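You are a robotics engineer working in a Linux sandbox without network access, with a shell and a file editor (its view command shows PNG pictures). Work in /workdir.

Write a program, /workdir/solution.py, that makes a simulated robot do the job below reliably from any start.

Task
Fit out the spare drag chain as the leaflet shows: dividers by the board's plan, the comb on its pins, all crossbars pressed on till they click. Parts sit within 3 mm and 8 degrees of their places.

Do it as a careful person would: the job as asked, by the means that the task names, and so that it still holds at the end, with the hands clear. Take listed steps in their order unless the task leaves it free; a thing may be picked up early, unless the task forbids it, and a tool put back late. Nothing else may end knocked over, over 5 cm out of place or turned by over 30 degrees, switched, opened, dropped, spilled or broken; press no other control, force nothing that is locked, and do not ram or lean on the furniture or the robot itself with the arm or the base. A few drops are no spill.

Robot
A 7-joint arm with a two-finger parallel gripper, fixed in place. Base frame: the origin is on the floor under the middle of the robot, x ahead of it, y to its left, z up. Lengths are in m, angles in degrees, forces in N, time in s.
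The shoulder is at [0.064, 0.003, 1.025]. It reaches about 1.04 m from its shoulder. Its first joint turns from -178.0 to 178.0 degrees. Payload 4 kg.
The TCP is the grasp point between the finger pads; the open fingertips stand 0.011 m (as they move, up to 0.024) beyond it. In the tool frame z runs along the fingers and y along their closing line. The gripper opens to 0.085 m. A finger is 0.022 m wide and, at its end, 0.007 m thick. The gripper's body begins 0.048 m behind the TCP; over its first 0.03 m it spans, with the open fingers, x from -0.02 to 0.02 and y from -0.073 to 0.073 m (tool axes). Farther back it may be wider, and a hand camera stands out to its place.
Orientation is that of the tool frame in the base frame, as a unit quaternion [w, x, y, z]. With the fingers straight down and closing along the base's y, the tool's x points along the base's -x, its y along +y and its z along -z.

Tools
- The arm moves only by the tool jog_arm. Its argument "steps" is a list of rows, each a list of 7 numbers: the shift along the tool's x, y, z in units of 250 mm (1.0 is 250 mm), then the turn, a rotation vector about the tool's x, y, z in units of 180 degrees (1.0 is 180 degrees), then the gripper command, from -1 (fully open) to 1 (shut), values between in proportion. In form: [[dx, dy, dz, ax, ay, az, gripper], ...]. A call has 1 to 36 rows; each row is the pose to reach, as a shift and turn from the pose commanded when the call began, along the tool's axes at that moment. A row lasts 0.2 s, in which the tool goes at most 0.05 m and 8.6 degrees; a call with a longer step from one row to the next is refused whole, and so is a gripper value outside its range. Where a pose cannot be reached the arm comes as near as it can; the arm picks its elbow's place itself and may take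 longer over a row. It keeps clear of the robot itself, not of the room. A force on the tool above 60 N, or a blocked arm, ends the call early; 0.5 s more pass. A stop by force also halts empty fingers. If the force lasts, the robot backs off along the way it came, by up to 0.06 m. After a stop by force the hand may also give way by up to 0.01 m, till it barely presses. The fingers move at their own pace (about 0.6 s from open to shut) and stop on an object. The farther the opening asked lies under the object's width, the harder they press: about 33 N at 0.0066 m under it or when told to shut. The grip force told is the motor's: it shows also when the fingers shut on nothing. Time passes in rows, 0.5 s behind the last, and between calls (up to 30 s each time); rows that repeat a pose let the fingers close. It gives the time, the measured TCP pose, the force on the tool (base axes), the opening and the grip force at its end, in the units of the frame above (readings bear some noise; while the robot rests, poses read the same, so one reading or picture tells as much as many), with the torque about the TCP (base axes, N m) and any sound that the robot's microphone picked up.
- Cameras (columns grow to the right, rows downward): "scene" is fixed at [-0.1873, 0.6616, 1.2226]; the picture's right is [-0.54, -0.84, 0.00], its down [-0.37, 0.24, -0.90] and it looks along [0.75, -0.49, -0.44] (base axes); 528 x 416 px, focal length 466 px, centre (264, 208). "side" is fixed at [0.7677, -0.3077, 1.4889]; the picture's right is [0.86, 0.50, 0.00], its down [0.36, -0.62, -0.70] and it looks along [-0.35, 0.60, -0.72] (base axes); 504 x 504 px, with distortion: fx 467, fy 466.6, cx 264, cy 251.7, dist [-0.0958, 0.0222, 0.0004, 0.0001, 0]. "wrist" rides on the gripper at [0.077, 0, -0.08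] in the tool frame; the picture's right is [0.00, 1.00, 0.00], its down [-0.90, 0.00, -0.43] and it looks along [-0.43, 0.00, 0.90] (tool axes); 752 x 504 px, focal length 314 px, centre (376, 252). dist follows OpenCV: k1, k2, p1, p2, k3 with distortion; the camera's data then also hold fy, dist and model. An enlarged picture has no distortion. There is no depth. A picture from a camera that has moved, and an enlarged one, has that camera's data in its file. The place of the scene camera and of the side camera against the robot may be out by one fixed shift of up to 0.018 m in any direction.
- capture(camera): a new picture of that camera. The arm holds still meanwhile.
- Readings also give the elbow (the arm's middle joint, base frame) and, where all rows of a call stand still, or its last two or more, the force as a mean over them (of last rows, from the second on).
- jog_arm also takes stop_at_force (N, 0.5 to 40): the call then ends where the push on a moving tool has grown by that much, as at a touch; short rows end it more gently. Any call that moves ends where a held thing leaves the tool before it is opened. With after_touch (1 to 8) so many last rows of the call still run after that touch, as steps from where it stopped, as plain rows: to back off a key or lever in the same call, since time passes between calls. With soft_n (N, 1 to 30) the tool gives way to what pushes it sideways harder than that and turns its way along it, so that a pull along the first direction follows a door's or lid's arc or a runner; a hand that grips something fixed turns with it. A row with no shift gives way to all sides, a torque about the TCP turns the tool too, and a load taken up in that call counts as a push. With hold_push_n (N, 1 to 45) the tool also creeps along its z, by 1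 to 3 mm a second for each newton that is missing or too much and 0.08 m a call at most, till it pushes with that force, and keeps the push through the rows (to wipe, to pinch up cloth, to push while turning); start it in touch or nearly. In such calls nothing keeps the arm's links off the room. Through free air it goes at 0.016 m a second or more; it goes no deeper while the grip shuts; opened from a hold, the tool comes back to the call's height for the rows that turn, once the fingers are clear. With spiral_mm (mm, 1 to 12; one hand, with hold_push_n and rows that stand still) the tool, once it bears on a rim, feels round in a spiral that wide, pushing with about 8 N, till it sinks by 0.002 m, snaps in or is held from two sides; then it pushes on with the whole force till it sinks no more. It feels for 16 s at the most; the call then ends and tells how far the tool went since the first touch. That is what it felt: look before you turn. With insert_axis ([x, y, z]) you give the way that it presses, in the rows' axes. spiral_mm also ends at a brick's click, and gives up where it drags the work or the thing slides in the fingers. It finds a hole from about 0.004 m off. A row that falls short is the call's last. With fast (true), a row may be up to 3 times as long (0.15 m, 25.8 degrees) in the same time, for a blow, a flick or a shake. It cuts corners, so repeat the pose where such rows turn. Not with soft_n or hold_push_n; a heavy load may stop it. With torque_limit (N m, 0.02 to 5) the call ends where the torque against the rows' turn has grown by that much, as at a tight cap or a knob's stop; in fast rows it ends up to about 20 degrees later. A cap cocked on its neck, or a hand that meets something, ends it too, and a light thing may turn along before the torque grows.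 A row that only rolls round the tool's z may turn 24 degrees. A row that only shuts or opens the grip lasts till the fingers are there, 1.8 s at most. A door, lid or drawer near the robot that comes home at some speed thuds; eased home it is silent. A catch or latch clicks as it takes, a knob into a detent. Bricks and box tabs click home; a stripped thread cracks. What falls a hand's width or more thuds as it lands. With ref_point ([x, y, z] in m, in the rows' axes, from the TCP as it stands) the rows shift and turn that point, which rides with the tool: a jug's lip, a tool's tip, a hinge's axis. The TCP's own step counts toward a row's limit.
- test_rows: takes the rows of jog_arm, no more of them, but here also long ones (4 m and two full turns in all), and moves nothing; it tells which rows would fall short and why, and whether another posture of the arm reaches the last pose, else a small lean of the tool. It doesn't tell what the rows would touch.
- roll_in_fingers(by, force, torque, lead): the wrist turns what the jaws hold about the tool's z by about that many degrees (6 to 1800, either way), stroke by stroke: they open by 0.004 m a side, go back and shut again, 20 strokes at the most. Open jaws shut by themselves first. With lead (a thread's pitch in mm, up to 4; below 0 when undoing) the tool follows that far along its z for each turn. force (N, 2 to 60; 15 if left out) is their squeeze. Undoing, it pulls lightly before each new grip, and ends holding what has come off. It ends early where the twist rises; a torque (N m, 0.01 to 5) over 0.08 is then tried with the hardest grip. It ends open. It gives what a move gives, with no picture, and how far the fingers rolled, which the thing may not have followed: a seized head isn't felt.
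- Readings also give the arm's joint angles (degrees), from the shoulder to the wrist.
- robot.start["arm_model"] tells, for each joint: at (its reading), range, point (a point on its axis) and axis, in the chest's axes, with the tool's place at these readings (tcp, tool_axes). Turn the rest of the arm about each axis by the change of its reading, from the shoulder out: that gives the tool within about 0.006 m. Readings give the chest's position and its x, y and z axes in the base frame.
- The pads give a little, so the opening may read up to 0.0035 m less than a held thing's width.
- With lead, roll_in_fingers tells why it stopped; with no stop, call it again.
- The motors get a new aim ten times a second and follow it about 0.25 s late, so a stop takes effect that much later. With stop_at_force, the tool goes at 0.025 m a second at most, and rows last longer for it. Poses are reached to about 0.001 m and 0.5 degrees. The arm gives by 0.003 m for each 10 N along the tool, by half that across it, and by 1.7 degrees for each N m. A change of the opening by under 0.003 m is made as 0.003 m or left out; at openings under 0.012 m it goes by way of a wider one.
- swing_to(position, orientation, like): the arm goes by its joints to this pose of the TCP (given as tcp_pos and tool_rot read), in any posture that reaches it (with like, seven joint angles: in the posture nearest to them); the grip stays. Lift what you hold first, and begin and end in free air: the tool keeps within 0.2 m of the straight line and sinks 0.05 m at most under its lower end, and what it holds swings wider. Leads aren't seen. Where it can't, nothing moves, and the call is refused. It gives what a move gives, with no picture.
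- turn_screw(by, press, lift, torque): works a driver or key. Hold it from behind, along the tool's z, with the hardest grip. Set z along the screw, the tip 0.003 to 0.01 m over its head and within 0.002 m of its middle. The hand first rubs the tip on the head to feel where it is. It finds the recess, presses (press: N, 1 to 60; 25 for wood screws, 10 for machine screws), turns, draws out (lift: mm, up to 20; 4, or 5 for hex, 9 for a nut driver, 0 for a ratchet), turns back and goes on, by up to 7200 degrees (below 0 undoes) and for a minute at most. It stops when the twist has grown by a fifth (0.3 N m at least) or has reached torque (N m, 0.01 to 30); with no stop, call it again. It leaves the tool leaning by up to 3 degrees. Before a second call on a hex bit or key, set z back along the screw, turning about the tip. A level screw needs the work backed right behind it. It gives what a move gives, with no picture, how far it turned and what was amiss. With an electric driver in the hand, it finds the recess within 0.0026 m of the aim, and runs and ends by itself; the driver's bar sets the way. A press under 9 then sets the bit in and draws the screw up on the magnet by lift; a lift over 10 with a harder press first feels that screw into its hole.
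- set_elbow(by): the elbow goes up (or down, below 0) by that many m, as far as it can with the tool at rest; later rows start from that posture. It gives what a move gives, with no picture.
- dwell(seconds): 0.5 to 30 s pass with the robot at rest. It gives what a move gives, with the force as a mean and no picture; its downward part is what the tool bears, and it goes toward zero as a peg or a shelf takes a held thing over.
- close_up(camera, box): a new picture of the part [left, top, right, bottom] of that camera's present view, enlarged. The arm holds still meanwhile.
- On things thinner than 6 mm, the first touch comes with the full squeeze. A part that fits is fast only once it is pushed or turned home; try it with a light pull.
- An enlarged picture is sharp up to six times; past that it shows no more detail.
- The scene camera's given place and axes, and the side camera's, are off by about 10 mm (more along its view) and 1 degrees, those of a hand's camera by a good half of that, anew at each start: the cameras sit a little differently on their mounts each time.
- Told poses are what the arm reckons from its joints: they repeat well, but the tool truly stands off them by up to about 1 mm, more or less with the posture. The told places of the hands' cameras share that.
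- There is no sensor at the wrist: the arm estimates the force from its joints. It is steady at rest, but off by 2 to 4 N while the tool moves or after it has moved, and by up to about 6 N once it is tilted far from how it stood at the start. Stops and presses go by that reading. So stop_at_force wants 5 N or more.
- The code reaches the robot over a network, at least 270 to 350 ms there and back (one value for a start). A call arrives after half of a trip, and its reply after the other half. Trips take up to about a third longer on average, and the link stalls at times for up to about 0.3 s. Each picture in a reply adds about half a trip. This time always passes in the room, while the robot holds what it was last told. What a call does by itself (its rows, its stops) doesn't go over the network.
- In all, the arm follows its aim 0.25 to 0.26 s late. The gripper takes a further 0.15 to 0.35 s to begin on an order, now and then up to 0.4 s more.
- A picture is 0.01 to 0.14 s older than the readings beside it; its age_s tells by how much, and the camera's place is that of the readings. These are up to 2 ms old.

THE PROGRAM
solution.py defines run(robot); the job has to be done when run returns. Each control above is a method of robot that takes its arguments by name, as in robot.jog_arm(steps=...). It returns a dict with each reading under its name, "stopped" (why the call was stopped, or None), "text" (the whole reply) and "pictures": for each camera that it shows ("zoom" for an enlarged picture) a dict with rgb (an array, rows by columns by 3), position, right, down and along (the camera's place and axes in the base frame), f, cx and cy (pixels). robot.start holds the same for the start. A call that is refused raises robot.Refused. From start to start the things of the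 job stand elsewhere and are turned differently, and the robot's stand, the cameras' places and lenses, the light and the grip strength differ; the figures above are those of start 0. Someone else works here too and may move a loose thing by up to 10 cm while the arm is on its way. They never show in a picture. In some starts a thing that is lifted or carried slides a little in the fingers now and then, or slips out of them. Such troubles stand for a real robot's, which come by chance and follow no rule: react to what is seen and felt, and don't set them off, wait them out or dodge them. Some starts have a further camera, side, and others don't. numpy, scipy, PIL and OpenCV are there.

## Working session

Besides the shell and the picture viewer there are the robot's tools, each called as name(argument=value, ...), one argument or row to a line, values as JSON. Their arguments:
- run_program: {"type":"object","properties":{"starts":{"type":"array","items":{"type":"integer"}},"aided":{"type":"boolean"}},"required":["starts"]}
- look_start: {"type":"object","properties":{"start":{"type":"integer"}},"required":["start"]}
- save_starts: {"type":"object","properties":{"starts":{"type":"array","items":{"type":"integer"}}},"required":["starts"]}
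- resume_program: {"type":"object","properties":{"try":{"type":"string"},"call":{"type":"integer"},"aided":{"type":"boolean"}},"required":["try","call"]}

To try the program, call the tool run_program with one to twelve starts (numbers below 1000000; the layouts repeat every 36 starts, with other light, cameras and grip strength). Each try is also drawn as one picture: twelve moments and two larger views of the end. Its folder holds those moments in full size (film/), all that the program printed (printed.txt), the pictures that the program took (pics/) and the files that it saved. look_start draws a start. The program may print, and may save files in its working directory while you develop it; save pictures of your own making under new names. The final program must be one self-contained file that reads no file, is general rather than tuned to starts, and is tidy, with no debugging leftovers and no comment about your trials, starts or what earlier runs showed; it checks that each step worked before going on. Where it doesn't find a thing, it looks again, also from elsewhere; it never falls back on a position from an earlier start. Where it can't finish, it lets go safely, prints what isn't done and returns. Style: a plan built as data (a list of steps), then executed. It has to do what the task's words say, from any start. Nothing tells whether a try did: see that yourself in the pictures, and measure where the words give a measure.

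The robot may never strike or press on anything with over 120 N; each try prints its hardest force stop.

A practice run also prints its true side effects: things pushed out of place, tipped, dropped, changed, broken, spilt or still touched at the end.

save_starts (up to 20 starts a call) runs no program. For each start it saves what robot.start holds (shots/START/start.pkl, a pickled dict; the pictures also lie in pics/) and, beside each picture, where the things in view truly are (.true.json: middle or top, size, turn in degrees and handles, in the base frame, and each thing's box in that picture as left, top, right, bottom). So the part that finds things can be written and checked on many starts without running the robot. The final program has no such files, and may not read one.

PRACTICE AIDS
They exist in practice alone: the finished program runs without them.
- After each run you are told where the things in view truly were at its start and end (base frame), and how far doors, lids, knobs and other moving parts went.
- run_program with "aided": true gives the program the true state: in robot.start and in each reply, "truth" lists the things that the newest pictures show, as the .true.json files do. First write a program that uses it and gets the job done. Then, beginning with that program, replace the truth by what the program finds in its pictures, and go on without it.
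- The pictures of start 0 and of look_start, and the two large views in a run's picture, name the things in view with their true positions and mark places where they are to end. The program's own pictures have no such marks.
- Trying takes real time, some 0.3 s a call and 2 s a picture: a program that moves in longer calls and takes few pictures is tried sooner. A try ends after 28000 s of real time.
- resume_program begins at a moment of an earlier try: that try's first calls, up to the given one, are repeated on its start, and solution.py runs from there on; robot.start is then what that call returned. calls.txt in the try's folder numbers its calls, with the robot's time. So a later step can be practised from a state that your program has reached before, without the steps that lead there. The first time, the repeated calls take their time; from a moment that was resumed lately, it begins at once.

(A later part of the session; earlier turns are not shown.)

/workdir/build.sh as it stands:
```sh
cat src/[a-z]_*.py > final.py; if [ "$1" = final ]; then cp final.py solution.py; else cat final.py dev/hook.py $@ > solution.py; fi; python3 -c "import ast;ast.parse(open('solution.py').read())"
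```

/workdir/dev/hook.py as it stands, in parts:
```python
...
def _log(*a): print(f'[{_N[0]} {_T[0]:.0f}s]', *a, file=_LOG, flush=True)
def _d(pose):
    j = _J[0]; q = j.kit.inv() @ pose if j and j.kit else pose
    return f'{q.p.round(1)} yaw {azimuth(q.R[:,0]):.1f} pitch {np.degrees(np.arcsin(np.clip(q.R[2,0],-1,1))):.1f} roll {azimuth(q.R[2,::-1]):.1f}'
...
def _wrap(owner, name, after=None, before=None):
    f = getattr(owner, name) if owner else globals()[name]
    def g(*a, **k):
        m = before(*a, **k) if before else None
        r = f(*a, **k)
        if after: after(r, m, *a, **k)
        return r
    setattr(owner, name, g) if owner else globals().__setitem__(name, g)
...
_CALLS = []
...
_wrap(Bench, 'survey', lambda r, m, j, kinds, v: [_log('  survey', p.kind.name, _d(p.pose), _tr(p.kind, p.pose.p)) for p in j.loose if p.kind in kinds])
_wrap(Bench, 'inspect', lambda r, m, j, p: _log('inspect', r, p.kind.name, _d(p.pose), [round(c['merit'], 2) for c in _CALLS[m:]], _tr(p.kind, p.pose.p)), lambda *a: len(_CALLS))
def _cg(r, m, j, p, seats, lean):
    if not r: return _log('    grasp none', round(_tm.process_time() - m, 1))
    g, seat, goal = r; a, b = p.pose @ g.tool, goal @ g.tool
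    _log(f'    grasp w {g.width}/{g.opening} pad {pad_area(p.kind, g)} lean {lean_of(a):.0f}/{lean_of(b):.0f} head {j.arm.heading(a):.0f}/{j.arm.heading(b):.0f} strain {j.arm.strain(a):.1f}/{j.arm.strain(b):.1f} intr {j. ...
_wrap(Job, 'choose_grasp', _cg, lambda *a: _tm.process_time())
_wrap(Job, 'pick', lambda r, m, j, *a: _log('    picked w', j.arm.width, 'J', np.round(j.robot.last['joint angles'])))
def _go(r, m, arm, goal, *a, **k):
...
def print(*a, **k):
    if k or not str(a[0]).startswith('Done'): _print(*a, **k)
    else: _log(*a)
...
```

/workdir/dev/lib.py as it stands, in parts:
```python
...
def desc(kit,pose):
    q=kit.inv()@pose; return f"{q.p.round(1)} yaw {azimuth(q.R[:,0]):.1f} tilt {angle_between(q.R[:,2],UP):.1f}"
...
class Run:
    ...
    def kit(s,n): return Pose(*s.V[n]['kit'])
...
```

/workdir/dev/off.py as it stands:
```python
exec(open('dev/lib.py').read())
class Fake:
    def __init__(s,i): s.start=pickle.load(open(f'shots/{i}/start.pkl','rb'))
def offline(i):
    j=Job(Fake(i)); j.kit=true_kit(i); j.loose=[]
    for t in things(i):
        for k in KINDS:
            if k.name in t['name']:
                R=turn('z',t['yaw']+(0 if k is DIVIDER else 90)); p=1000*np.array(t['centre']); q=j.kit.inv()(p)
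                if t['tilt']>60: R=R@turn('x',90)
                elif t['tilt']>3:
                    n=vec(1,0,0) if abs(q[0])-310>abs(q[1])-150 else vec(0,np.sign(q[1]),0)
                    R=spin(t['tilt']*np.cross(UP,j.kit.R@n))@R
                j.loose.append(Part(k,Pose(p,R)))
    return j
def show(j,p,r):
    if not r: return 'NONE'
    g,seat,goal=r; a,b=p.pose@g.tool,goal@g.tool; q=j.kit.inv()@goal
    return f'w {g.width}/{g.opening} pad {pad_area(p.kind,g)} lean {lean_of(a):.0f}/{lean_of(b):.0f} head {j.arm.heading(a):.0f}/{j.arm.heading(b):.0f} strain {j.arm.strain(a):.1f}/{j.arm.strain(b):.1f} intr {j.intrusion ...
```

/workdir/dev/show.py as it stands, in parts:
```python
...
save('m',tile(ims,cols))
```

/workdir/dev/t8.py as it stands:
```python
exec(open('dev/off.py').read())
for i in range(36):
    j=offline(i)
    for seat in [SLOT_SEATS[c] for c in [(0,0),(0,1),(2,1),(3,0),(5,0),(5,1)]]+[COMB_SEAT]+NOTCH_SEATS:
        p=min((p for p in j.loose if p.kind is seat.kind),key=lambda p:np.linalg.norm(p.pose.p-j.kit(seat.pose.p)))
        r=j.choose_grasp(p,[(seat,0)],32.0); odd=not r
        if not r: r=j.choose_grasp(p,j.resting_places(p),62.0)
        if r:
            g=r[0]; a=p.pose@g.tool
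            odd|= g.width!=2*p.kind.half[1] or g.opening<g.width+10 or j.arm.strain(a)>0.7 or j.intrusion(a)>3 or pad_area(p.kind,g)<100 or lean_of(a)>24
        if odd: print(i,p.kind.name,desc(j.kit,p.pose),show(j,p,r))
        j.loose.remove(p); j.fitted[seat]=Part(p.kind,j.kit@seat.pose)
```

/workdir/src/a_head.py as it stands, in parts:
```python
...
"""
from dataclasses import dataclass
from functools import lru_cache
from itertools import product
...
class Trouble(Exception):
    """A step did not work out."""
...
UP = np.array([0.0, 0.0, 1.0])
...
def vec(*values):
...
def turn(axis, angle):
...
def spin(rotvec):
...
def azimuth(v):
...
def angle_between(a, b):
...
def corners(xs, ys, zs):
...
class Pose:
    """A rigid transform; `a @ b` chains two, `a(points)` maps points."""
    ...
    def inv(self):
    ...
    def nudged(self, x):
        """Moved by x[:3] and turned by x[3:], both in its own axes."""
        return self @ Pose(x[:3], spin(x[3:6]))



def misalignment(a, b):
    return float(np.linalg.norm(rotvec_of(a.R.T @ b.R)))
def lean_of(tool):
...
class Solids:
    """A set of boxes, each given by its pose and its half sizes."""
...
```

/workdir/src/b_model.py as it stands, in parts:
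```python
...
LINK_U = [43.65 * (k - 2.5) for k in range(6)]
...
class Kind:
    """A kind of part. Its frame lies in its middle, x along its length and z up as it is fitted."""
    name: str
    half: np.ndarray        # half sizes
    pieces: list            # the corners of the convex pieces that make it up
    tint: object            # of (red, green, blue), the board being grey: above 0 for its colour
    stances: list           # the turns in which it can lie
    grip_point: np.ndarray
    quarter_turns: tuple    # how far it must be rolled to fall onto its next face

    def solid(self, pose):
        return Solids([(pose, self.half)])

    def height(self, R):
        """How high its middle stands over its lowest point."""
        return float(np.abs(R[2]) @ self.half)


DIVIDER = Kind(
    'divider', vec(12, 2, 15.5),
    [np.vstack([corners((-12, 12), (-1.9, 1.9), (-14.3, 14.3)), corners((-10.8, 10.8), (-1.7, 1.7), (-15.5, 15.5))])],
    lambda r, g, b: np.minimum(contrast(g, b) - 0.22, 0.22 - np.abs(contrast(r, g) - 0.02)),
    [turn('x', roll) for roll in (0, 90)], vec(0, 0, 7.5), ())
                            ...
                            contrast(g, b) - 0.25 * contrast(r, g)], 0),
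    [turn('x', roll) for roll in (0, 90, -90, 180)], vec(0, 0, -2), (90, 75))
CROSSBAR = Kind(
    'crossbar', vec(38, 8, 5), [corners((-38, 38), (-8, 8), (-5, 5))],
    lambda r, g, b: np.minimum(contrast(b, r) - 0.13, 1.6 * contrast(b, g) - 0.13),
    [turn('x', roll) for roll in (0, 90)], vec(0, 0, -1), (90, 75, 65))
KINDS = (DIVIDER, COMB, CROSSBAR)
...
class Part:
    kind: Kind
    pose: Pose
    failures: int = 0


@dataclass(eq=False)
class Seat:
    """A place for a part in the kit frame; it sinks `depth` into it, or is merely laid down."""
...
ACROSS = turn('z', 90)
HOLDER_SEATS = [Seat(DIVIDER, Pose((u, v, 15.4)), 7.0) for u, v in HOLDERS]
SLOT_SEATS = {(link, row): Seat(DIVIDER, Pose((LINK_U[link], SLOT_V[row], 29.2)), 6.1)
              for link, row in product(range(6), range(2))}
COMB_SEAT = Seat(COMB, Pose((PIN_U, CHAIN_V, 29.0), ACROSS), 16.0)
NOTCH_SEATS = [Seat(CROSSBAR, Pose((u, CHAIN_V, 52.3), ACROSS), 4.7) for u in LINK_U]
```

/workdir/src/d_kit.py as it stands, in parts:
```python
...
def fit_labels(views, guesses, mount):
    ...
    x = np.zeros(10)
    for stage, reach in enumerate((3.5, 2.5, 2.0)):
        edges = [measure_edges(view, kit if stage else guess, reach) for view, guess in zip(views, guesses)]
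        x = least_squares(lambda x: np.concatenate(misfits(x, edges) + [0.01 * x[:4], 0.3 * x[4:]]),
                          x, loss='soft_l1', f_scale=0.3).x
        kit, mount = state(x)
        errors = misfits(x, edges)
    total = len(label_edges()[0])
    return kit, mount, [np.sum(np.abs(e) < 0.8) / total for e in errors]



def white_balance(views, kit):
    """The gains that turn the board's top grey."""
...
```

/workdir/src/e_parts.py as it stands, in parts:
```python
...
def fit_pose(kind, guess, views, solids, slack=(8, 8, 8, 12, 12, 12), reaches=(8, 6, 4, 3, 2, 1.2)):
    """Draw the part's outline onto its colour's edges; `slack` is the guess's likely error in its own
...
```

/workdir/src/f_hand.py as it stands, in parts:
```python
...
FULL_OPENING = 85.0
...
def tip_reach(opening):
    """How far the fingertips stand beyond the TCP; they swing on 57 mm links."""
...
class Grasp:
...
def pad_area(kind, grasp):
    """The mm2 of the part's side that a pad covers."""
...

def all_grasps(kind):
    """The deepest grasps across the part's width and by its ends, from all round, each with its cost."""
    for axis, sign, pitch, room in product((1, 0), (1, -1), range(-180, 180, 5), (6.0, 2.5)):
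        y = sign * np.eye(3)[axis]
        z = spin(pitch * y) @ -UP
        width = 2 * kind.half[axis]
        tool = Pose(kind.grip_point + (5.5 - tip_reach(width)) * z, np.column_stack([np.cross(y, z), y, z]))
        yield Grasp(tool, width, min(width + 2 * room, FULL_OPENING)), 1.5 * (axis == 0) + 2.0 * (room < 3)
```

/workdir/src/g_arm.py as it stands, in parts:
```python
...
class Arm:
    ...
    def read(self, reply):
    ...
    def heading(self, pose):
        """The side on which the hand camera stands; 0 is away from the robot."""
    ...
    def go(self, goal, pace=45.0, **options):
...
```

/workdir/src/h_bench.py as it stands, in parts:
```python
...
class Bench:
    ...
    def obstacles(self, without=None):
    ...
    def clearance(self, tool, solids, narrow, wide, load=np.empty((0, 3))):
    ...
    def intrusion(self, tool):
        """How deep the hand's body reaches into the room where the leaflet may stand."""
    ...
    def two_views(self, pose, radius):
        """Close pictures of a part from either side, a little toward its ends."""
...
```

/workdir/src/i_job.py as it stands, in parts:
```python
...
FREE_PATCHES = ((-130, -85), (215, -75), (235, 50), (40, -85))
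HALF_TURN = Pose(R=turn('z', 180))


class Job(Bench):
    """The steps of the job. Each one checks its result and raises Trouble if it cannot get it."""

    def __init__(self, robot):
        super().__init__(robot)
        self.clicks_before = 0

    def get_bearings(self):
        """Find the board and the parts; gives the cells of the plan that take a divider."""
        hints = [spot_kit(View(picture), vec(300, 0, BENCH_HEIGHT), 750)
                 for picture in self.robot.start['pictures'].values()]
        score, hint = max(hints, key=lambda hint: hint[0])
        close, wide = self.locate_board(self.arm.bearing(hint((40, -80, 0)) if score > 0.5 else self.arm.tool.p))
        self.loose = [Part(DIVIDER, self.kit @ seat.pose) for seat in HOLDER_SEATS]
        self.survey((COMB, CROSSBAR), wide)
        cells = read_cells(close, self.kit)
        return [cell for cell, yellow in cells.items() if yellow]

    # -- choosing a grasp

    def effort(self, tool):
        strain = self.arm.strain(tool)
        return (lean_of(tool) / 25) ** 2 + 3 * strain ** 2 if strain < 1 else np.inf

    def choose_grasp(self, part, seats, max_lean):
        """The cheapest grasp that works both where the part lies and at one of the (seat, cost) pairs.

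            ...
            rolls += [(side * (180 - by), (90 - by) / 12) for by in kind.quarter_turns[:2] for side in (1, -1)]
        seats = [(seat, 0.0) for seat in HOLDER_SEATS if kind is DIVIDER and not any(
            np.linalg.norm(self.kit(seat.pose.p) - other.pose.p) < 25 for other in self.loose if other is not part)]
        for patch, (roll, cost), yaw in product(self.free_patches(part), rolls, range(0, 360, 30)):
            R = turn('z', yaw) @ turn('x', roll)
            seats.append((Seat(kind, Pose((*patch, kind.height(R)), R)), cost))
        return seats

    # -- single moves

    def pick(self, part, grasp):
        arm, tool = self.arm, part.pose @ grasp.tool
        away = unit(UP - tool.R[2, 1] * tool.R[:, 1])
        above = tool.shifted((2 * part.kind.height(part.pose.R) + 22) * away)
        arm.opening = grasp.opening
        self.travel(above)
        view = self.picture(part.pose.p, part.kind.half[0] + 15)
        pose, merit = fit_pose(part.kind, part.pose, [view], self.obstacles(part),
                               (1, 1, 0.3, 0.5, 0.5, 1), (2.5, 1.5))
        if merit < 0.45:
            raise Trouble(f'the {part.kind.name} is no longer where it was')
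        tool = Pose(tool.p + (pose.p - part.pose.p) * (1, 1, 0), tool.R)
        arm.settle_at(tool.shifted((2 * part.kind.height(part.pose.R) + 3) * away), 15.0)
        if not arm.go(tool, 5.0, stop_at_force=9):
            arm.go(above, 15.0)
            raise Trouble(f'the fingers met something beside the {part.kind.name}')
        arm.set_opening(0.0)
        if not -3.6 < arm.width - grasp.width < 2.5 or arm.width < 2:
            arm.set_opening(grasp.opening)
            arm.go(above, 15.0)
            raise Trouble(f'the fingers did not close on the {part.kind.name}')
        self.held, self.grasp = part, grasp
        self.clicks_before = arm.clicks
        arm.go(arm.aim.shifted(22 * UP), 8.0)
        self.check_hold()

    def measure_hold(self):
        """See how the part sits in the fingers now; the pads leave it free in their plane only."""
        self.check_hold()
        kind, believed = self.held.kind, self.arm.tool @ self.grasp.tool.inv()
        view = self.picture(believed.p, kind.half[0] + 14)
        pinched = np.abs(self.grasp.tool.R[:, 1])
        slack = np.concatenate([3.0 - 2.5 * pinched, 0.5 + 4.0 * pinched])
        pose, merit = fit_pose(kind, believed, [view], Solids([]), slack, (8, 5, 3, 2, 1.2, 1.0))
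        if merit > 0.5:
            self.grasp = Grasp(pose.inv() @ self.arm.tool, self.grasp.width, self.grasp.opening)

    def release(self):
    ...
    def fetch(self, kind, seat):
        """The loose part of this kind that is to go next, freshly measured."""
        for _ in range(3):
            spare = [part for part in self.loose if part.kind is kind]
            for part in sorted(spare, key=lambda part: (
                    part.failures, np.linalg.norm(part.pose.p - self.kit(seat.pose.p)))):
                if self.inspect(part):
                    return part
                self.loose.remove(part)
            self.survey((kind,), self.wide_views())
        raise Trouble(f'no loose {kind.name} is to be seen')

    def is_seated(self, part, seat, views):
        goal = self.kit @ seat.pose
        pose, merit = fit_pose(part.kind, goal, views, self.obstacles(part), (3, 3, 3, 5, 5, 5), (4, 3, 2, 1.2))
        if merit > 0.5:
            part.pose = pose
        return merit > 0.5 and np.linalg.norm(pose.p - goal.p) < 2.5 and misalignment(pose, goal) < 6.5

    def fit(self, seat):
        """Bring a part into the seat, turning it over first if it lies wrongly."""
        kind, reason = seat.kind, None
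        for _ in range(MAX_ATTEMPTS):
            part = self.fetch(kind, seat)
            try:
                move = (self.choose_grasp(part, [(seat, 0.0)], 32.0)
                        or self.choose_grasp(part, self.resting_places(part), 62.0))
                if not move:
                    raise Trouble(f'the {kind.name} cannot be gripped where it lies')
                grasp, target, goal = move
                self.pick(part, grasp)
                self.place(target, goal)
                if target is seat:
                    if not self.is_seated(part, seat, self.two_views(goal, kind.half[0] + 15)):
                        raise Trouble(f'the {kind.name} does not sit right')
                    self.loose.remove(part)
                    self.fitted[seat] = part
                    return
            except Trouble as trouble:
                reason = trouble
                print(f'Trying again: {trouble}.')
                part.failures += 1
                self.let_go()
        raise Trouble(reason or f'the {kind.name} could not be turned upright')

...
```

```bash
cd /workdir && python3 - <<'EOF'
import re
def sub(f,a,b):
    s=open(f).read(); assert s.count(a)==1,(f,a,s.count(a)); open(f,'w').write(s.replace(a,b))
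sub('src/a_head.py',"spin(x[3:6]))\n\n\n\n","spin(x[3:6]))\n\n\n")
sub('src/d_kit.py',"for e in errors]\n\n\n\n","for e in errors]\n\n\n")
sub('src/b_model.py',"""    [np.vstack([corners((-12, 12), (-1.9, 1.9), (-14.3, 14.3)), corners((-10.8, 10.8), (-1.7, 1.7), (-15.5, 15.5))])],
""","""    [np.vstack([corners((-x, x), (-y, y), (-z, z))
                for x, y, z in ((12, 1.3, 14.7), (11.3, 2, 14.7), (10.7, 2, 15.3), (10.7, 1.3, 16))])],
""")
sub('src/b_model.py',"Pose((u, v, 15.4)), 7.0)","Pose((u, v, 15.8)), 7.0)")
sub('src/b_model.py',"SLOT_V[row], 29.2)), 6.1)","SLOT_V[row], 29.7)), 6.1)")
sub('src/b_model.py',"CHAIN_V, 52.3), ACROSS), 4.7) for u in LINK_U]\n","CHAIN_V, 52.6), ACROSS), 4.7) for u in LINK_U]\n\n")
sub('src/b_model.py',"quarter_turns: tuple    # how far it must be rolled to fall onto its next face","short_by: tuple         # how far short of a quarter turn it may be let go and still fall onto its next face")
sub('src/b_model.py',"vec(0, 0, -2), (90, 75))","vec(0, 0, -2), (0, 15))")
sub('src/b_model.py',"vec(0, 0, -1), (90, 75, 65))","vec(0, 0, -1), (0, 15, 25))")
s=open('src/f_hand.py').read()
s=s[:s.index('def all_grasps')]+'''def all_grasps(kind):
    """The deepest grasps across each of the part's axes, from all round, each with its cost."""
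    for axis, sign, pitch, room in product((1, 0, 2), (1, -1), range(-180, 180, 5), (6.0, 2.5)):
        y = sign * np.eye(3)[axis]
        z = spin(pitch * y) @ -np.eye(3)[1 if axis == 2 else 2]
        width = 2 * kind.half[axis]
        place = kind.grip_point * (1 - np.abs(y)) + (5.5 - tip_reach(width)) * z
        grasp = Grasp(Pose(place, np.column_stack([np.cross(y, z), y, z])), width, min(width + 2 * room, FULL_OPENING))
        yield grasp, 1.5 * (axis == 0) + 2.0 * (room < 3)
'''
open('src/f_hand.py','w').write(s)

s=open('src/i_job.py').read()
a=s.index('    # -- choosing a grasp'); b=s.index('    # -- single moves')
s=s[:a]+'''    # -- choosing a move

    def effort(self, tool):
        strain = self.arm.strain(tool)
        return (lean_of(tool) / 25) ** 2 + 3 * strain ** 2 if strain < 1 else np.inf

    def backed_off(self, kind, grasp, pose, solids, opening):
        """The grasp, drawn back till the hand is clear with the part at this pose; None if it never is."""
        while pad_area(kind, grasp) >= 6:
            gap = self.clearance(pose @ grasp.tool, solids, grasp.width, opening)
            if gap > 1.2:
                return grasp
            grasp = replace(grasp, tool=grasp.tool @ Pose((0, 0, gap - 1.4)))
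        return None

    def best_move(self, part, seats, max_lean, ceiling=60.0):
        """The cheapest grasp that works both where the part lies and at one of the (seat, cost) pairs."""
        kind, solids = part.kind, self.obstacles(part)
        goals = [(seat, self.kit @ seat.pose @ way, cost) for seat, cost in seats for way in (Pose(), HALF_TURN)]
        grasps = [(cost + self.effort(part.pose @ grasp.tool), grasp)
                  for grasp, cost in all_grasps(kind) if lean_of(part.pose @ grasp.tool) < MAX_LEAN]
        best = Move(ceiling)
        for cost, grasp in sorted(grasps, key=lambda option: option[0]):
            grasp = cost < best.cost and self.backed_off(kind, grasp, part.pose, solids, grasp.opening)
            if not grasp:
                continue
            tool = part.pose @ grasp.tool
            cost += self.intrusion(tool) / 5 + 6 * sum(
                np.linalg.norm(tool.p - other.p) < 10 and misalignment(tool, other) < 20 for other in part.misses)
            for seat, goal, extra in goals:
                lean = np.degrees(np.arccos(np.clip(-goal.R[2] @ grasp.tool.R[:, 2], -1, 1)))
                floor = cost + extra + 100 / pad_area(kind, grasp) if lean < max_lean else np.inf
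                if floor + (lean / 25) ** 2 < best.cost and floor + self.effort(goal @ grasp.tool) < best.cost:
                    final = self.backed_off(kind, grasp, goal, solids, grasp.release)
                    if final:
                        total = (cost + extra + 100 / pad_area(kind, final) + self.effort(goal @ final.tool)
                                 + self.intrusion(goal @ final.tool) / 5)
                        best = min(best, Move(total, final, seat, goal), key=lambda move: move.cost)
        return best

    def free_patches(self, part):
        solids = Solids((other.pose, other.kind.half) for other in self.loose if other is not part)
        ring = np.array([turn('z', angle) @ vec(radius, 0, 5) for angle in range(0, 360, 20) for radius in (0, 25, 45)])
        return sorted(FREE_PATCHES, key=lambda patch: -min(solids.gap(self.kit(ring + (*patch, 0))), 25))[:2]

    def turning_effort(self, pose, roll):
        """What it will take to pick a part up from this pose for a quarter turn toward upright."""
        efforts = []
        for sign, way in product((1, -1), (-1,) if roll < 180 else (1, -1)):
            y = sign * pose.R[:, 0]
            z = spin(45 * way * pose.R[:, 0]) @ -UP
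            efforts.append(self.effort(Pose(pose.p, np.column_stack([np.cross(y, z), y, z]))))
        return min(efforts)

    def resting_places(self, part):
        """Where to lay the part down, as it lies or a quarter turn nearer to upright, and at what cost."""
        kind = part.kind
        roll = 90 * round(angle_between(part.pose.R[:, 2], UP) / 90)
        seats = [(seat, RELAY_COST) for seat in HOLDER_SEATS if kind is DIVIDER and not any(
            np.linalg.norm(self.kit(seat.pose.p) - other.pose.p) < 25 for other in self.loose if other is not part)]
        ends = [(roll - 90, short) for short in kind.short_by if roll] + [(roll, 0)] * (kind is not DIVIDER or roll > 0)
        for patch, (end, short), yaw in product(self.free_patches(part), ends, range(0, 360, 30)):
            R = turn('z', yaw) @ turn('x', end + short)
            cost = RELAY_COST + short / 12 + end / 90 * TURN_COST
            if end:
                cost += self.turning_effort(self.kit @ Pose((*patch, 0), turn('z', yaw) @ turn('x', end)), end)
            seats.append((Seat(kind, Pose((*patch, kind.height(R)), R)), cost))
        return seats

    def choose_move(self, part, seat):
        """Straight into the seat, or else to a place from which that is easier."""
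        move = self.best_move(part, [(seat, 0.0)], 32.0)
        if move.cost > 2 * RELAY_COST:
            detour = self.best_move(part, self.resting_places(part), MAX_LEAN, move.cost)
            move = detour if detour.grasp else move
        if not move.grasp:
            raise Trouble(f'the {part.kind.name} cannot be gripped where it lies')
        return move

'''+s[b:]
s=s.replace("HALF_TURN = Pose(R=turn('z', 180))\n","""HALF_TURN = Pose(R=turn('z', 180))
MAX_LEAN = 62.0
RELAY_COST, TURN_COST = 3.0, 12.0


@dataclass
class Move:
    cost: float
    grasp: Grasp = None
    seat: Seat = None
    goal: Pose = None       # of the part, in the base frame
""")
a=s.index("                move = (self.choose_grasp"); b=s.index("                    if not self.is_seated")
s=s[:a]+"""                move = self.choose_move(part, seat)
                self.pick(part, move.grasp)
                self.place(move.seat, move.goal)
                if move.seat is seat:
"""+s[b:]
s=s.replace("self.two_views(goal, kind.half[0] + 15)","self.two_views(move.goal, kind.half[0] + 15)")
s=s.replace("""        pose, merit = fit_pose(kind, believed, [view], Solids([]), slack, (8, 5, 3, 2, 1.2, 1.0))
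        if merit > 0.5:
            self.grasp = Grasp(pose.inv() @ self.arm.tool, self.grasp.width, self.grasp.opening)
""","""        pose, merit = fit_pose(kind, believed, [view], Solids([]), slack / 4, (3, 2, 1.2, 1.0))
        slid = fit_pose(kind, believed, [view], Solids([]), slack, (8, 5, 3, 2, 1.2, 1.0))
        if slid[1] > merit + 0.08:
            pose, merit = slid
        if merit > 0.5:
            self.grasp = replace(self.grasp, tool=pose.inv() @ self.arm.tool)
""")
s=s.replace("""            arm.go(above, 15.0)
            raise Trouble(f'the fingers met""","""            arm.go(above, 15.0)
            part.misses.append(tool)
            raise Trouble(f'the fingers met""")
s=s.replace("""            arm.go(above, 15.0)
            raise Trouble(f'the fingers did not""","""            arm.go(above, 15.0)
            part.misses.append(tool)
            raise Trouble(f'the fingers did not""")
s=s.replace("""            for part in sorted(spare, key=lambda part: (
                    part.failures, np.linalg.norm(part.pose.p - self.kit(seat.pose.p)))):
""","""            for part in sorted(spare, key=lambda part: (
                    np.linalg.norm(part.pose.p - self.kit(seat.pose.p)) * (1 + part.failures))):
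""")
s=s.replace("misalignment(pose, goal) < 6.5","misalignment(pose, goal) < (10 if part.kind is CROSSBAR else 6.5)")
open('src/i_job.py','w').write(s)
sub('src/b_model.py',"    failures: int = 0\n","    failures: int = 0\n    misses: list = field(default_factory=list)      # tool poses at which a grasp failed\n")
sub('src/a_head.py',"import dataclass\n","import dataclass, field, replace\n")
s=open('dev/hook.py').read()
a=s.index('def _cg'); b=s.index("_wrap(Job, 'pick'")
s=s[:a]+'''def _cg(r, m, j, p, seat):
    g, goal = r.grasp, r.goal; a, b = p.pose @ g.tool, goal @ g.tool
    _log(f'    grasp cost {r.cost:.1f} w {g.width}/{g.opening} pad {pad_area(p.kind, g)} lean {lean_of(a):.0f}/{lean_of(b):.0f} head {j.arm.heading(a):.0f}/{j.arm.heading(b):.0f} strain {j.arm.strain(a):.1f}/{j.arm.strain(b):.1f} intr {j.intrusion(a):.0f}/{j.intrusion(b):.0f} to {_d(goal)} cpu {_tm.process_time() - m:.1f}')
_wrap(Job, 'choose_move', _cg, lambda *a: _tm.process_time())
'''+s[b:]
s=s.replace("[round(c['merit'], 2) for c in _CALLS[m:]]","np.array([c['merit'] for c in _CALLS[m:]])")
open('dev/hook.py','w').write(s)
s=open('dev/off.py').read()
s=s.replace("R=turn('z',t['yaw']+(0 if k is DIVIDER else 90))","R=turn('z',t['yaw']+(0 if k is DIVIDER or t['tilt']>60 else 90))")
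s=s.replace("    g,seat,goal=r;","    g,goal=r.grasp,r.goal;").replace("return f'w {g.width}","return f'c {r.cost:.1f} w {g.width}")
open('dev/off.py','w').write(s)
open('dev/t8.py','w').write('''exec(open('dev/off.py').read())
for i in map(int,sys.argv[1:]) if sys.argv[1:] else range(36):
    j=offline(i)
    for seat in [SLOT_SEATS[c] for c in [(0,0),(0,1),(2,1),(3,0),(5,0),(5,1)]]+[COMB_SEAT]+NOTCH_SEATS:
        p=min((p for p in j.loose if p.kind is seat.kind),key=lambda p:np.linalg.norm(p.pose.p-j.kit(seat.pose.p)))
        for n in range(5):
            t=time.time()
            try: r=j.choose_move(p,seat)
            except Trouble: print(i,p.kind.name,desc(j.kit,p.pose),'NONE'); break
            if n or r.cost>3 or r.seat is not seat: print(i,p.kind.name,desc(j.kit,p.pose),show(j,p,r),f'{time.time()-t:.1f}s')
            if r.seat is seat: break
            roll=90*round(azimuth(r.goal.R[2,::-1])/90); R=turn('z',azimuth(r.goal.R[:,0]))@turn('x',roll)
            p.pose=Pose((*r.goal.p[:2],j.kit.p[2]+p.kind.height(R)),R)
        j.loose.remove(p); j.fitted[seat]=Part(p.kind,j.kit@seat.pose)
''')
EOF
time python3 dev/t8.py
```

```text
0 crossbar [162.9 -36.8   5. ] yaw 0.0 tilt 0.0 c 3.1 w 76.0/85.0 pad 64 lean 0/0 head 24/86 strain 0.0/0.0 intr 0/0 to [-109.   40.   53.] yaw 90 roll 0 1.6s
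7 crossbar [240.7 152.    5. ] yaw 32.5 tilt 19.0 c 10.7 w 16.0/28.0 pad 152 lean 16/15 head -27/11 strain 0.5/0.5 intr 39/0 to [22. 40. 53.] yaw 90 roll 0 6.2s
8 crossbar [ 304.7 -164.5   -4. ] yaw 180.0 tilt 0.0 c 3.1 w 76.0/85.0 pad 64 lean 0/0 head 39/-82 strain 0.0/0.0 intr 0/0 to [109.  40.  53.] yaw 90 roll 0 0.9s
9 crossbar [239.8 180.   -4. ] yaw 1.0 tilt 0.0 c 10.9 w 16.0/28.0 pad 198 lean 0/0 head 100/-12 strain 0.1/0.0 intr 52/0 to [22. 40. 53.] yaw -90 roll 0 2.6s
10 crossbar [111.  144.5   5. ] yaw 176.0 tilt 0.0 c 4.4 w 16.0/28.0 pad 169 lean 5/5 head -87/-14 strain 0.5/0.0 intr 15/0 to [-109.   40.   53.] yaw -90 roll 0 0.6s
10 crossbar [250.3 176.4  -4. ] yaw 6.0 tilt 0.0 c 9.9 w 76.0/85.0 pad 42 lean 30/30 head 23/72 strain 0.2/0.0 intr 0/0 to [-130.  -85.    5.] yaw 90 roll 0 2.9s
10 crossbar [-130.  -85.    5.] yaw 90.0 tilt 0.0 c 0.5 w 16.0/28.0 pad 198 lean 0/0 head -19/3 strain 0.0/0.0 intr 0/0 to [65. 40. 53.] yaw 90 roll 0 0.1s
11 crossbar [164.8 153.8   5. ] yaw 53.2 tilt 14.0 c 6.6 w 16.0/28.0 pad 88 lean 20/30 head -20/-105 strain 0.0/0.0 intr 2/0 to [-130.  -85.    5.] yaw 0 roll 0 0.9s
11 crossbar [-130.  -85.    5.] yaw 0.0 tilt 0.0 c 0.5 w 16.0/28.0 pad 198 lean 0/0 head 76/-5 strain 0.0/0.0 intr 0/0 to [-65.  40.  53.] yaw -90 roll 0 0.2s
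14 crossbar [329.9  92.   -1. ] yaw -113.0 tilt 90.0 c 14.5 w 76.0/85.0 pad 28 lean 15/50 head 89/-119 strain 0.0/0.0 intr 0/0 to [-130.  -85.    8.] yaw 90 roll 25 3.7s
14 crossbar [-130.  -85.    5.] yaw 90.0 tilt 0.0 c 0.5 w 16.0/28.0 pad 198 lean 0/0 head -27/-2 strain 0.0/0.0 intr 0/0 to [65. 40. 53.] yaw 90 roll 0 0.1s
17 crossbar [251.8 172.9   2. ] yaw 124.3 tilt 9.0 c 10.0 w 16.0/28.0 pad 78 lean 38/45 head -126/-95 strain 0.2/0.0 intr 0/0 to [235.  50.   5.] yaw 150 roll 0 4.3s
17 crossbar [235.  50.   5.] yaw 150.0 tilt 0.0 c 0.5 w 16.0/28.0 pad 198 lean 0/0 head -97/4 strain 0.0/0.0 intr 0/0 to [22. 40. 53.] yaw -90 roll 0 0.2s
17 crossbar [330.3  90.2   2. ] yaw 144.7 tilt 9.0 c 5.1 w 76.0/85.0 pad 34 lean 9/10 head -7/-78 strain 0.4/0.0 intr 0/0 to [109.  40.  53.] yaw 90 roll 0 0.3s
18 crossbar [253.8 170.7   2. ] yaw 131.4 tilt 10.0 c 7.2 w 16.0/28.0 pad 107 lean 19/25 head -121/-1 strain 0.2/0.0 intr 23/0 to [22. 40. 53.] yaw -90 roll 0 3.9s
19 divider [-264.7   89.9   15. ] yaw 0.0 tilt 0.0 c 3.5 w 4.0/16.0 pad 299 lean 25/25 head 67/98 strain 0.6/0.0 intr 0/0 to [109.  29.  30.] yaw 0 roll 0 0.4s
22 crossbar [312.1  25.4   5. ] yaw 176.9 tilt 13.0 c 3.6 w 16.0/28.0 pad 149 lean 12/25 head -62/12 strain 0.6/0.5 intr 0/0 to [65. 40. 53.] yaw -90 roll 0 0.5s
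23 comb [ -33.3 -172.2   -1. ] yaw 106.0 tilt 90.0 c 13.2 w 54.0/66.0 pad 41 lean 25/50 head -82/-112 strain 0.0/0.0 intr 0/0 to [-130.  -85.   15.] yaw 90 roll 15 3.9s
23 comb [-130.  -85.   13.] yaw 90.0 tilt 0.0 c 0.2 w 16.0/28.0 pad 440 lean 0/0 head -19/-17 strain 0.0/0.0 intr 0/0 to [-149.   40.   29.] yaw 90 roll 0 0.1s
26 crossbar [331.2  39.5   2. ] yaw 143.7 tilt 9.0 c 5.1 w 76.0/85.0 pad 34 lean 9/10 head -8/-83 strain 0.4/0.0 intr 0/0 to [65. 40. 53.] yaw 90 roll 0 0.2s
28 crossbar [185.7 155.4   4. ] yaw 32.8 tilt 17.0 c 11.7 w 76.0/85.0 pad 57 lean 14/25 head -139/5 strain 0.6/0.0 intr 14/0 to [-130.  -85.    5.] yaw -150 roll 0 6.9s
28 crossbar [-130.  -85.    5.] yaw -150.0 tilt 0.0 c 0.5 w 16.0/28.0 pad 198 lean 0/0 head -85/-14 strain 0.0/0.0 intr 0/0 to [-65.  40.  53.] yaw -90 roll 0 0.2s
28 crossbar [294.6 149.7   5. ] yaw -13.0 tilt 0.0 c 7.1 w 76.0/85.0 pad 77 lean 20/20 head 4/66 strain 0.0/0.0 intr 0/0 to [-130.  -85.    5.] yaw 90 roll 0 0.7s
28 crossbar [-130.  -85.    5.] yaw 90.0 tilt 0.0 c 0.5 w 16.0/28.0 pad 198 lean 0/0 head -25/3 strain 0.0/0.0 intr 0/0 to [109.  40.  53.] yaw 90 roll 0 0.1s
29 crossbar [314.3 118.7   5. ] yaw 138.1 tilt 14.0 c 7.4 w 76.0/85.0 pad 77 lean 15/20 head -13/-98 strain 0.4/0.0 intr 0/0 to [-130.  -85.    5.] yaw 90 roll 0 0.9s
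29 crossbar [-130.  -85.    5.] yaw 90.0 tilt 0.0 c 0.5 w 16.0/28.0 pad 198 lean 0/0 head -8/13 strain 0.0/0.0 intr 0/0 to [65. 40. 53.] yaw 90 roll 0 0.1s
30 divider [-265.3   90.4   15. ] yaw 0.0 tilt 0.0 c 3.6 w 4.0/16.0 pad 299 lean 25/25 head 67/98 strain 0.6/0.0 intr 0/0 to [109.  29.  30.] yaw 0 roll 0 0.2s
32 crossbar [167.9 147.    5. ] yaw -169.0 tilt 0.0 c 4.3 w 16.0/28.0 pad 151 lean 10/10 head 122/-5 strain 0.1/0.0 intr 16/0 to [-109.   40.   53.] yaw 90 roll 0 1.1s
34 crossbar [238.9 148.1   5. ] yaw 157.0 tilt 0.0 c 4.5 w 16.0/28.0 pad 151 lean 10/10 head -91/-0 strain 0.4/0.0 intr 15/0 to [-22.  40.  53.] yaw -90 roll 0 0.6s
35 crossbar [188.4 163.3  -1. ] yaw -177.0 tilt 90.0 c 34.8 w 76.0/85.0 pad 8 lean 20/20 head 22/-98 strain 0.4/0.0 intr 3/0 to [-130.  -85.    8.] yaw 90 roll 90 0.5s
35 crossbar [-130.  -85.    8.] yaw 90.0 tilt 90.0 c 11.1 w 76.0/85.0 pad 89 lean 35/30 head 84/23 strain 0.0/0.0 intr 0/0 to [-130.  -85.    8.] yaw 30 roll 25 6.3s
35 crossbar [-130.  -85.    5.] yaw 30.0 tilt 0.0 c 0.5 w 16.0/28.0 pad 198 lean 0/0 head 113/0 strain 0.0/0.0 intr 0/0 to [-65.  40.  53.] yaw -90 roll 0 0.2s
real	1m49.367s
user	1m49.285s
sys	0m0.180s
```

```bash
cd /workdir && sh build.sh && RAW=1 python3 dev/show.py 013 2 1.0 13 15 17 19
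```

```text
(no output)
```

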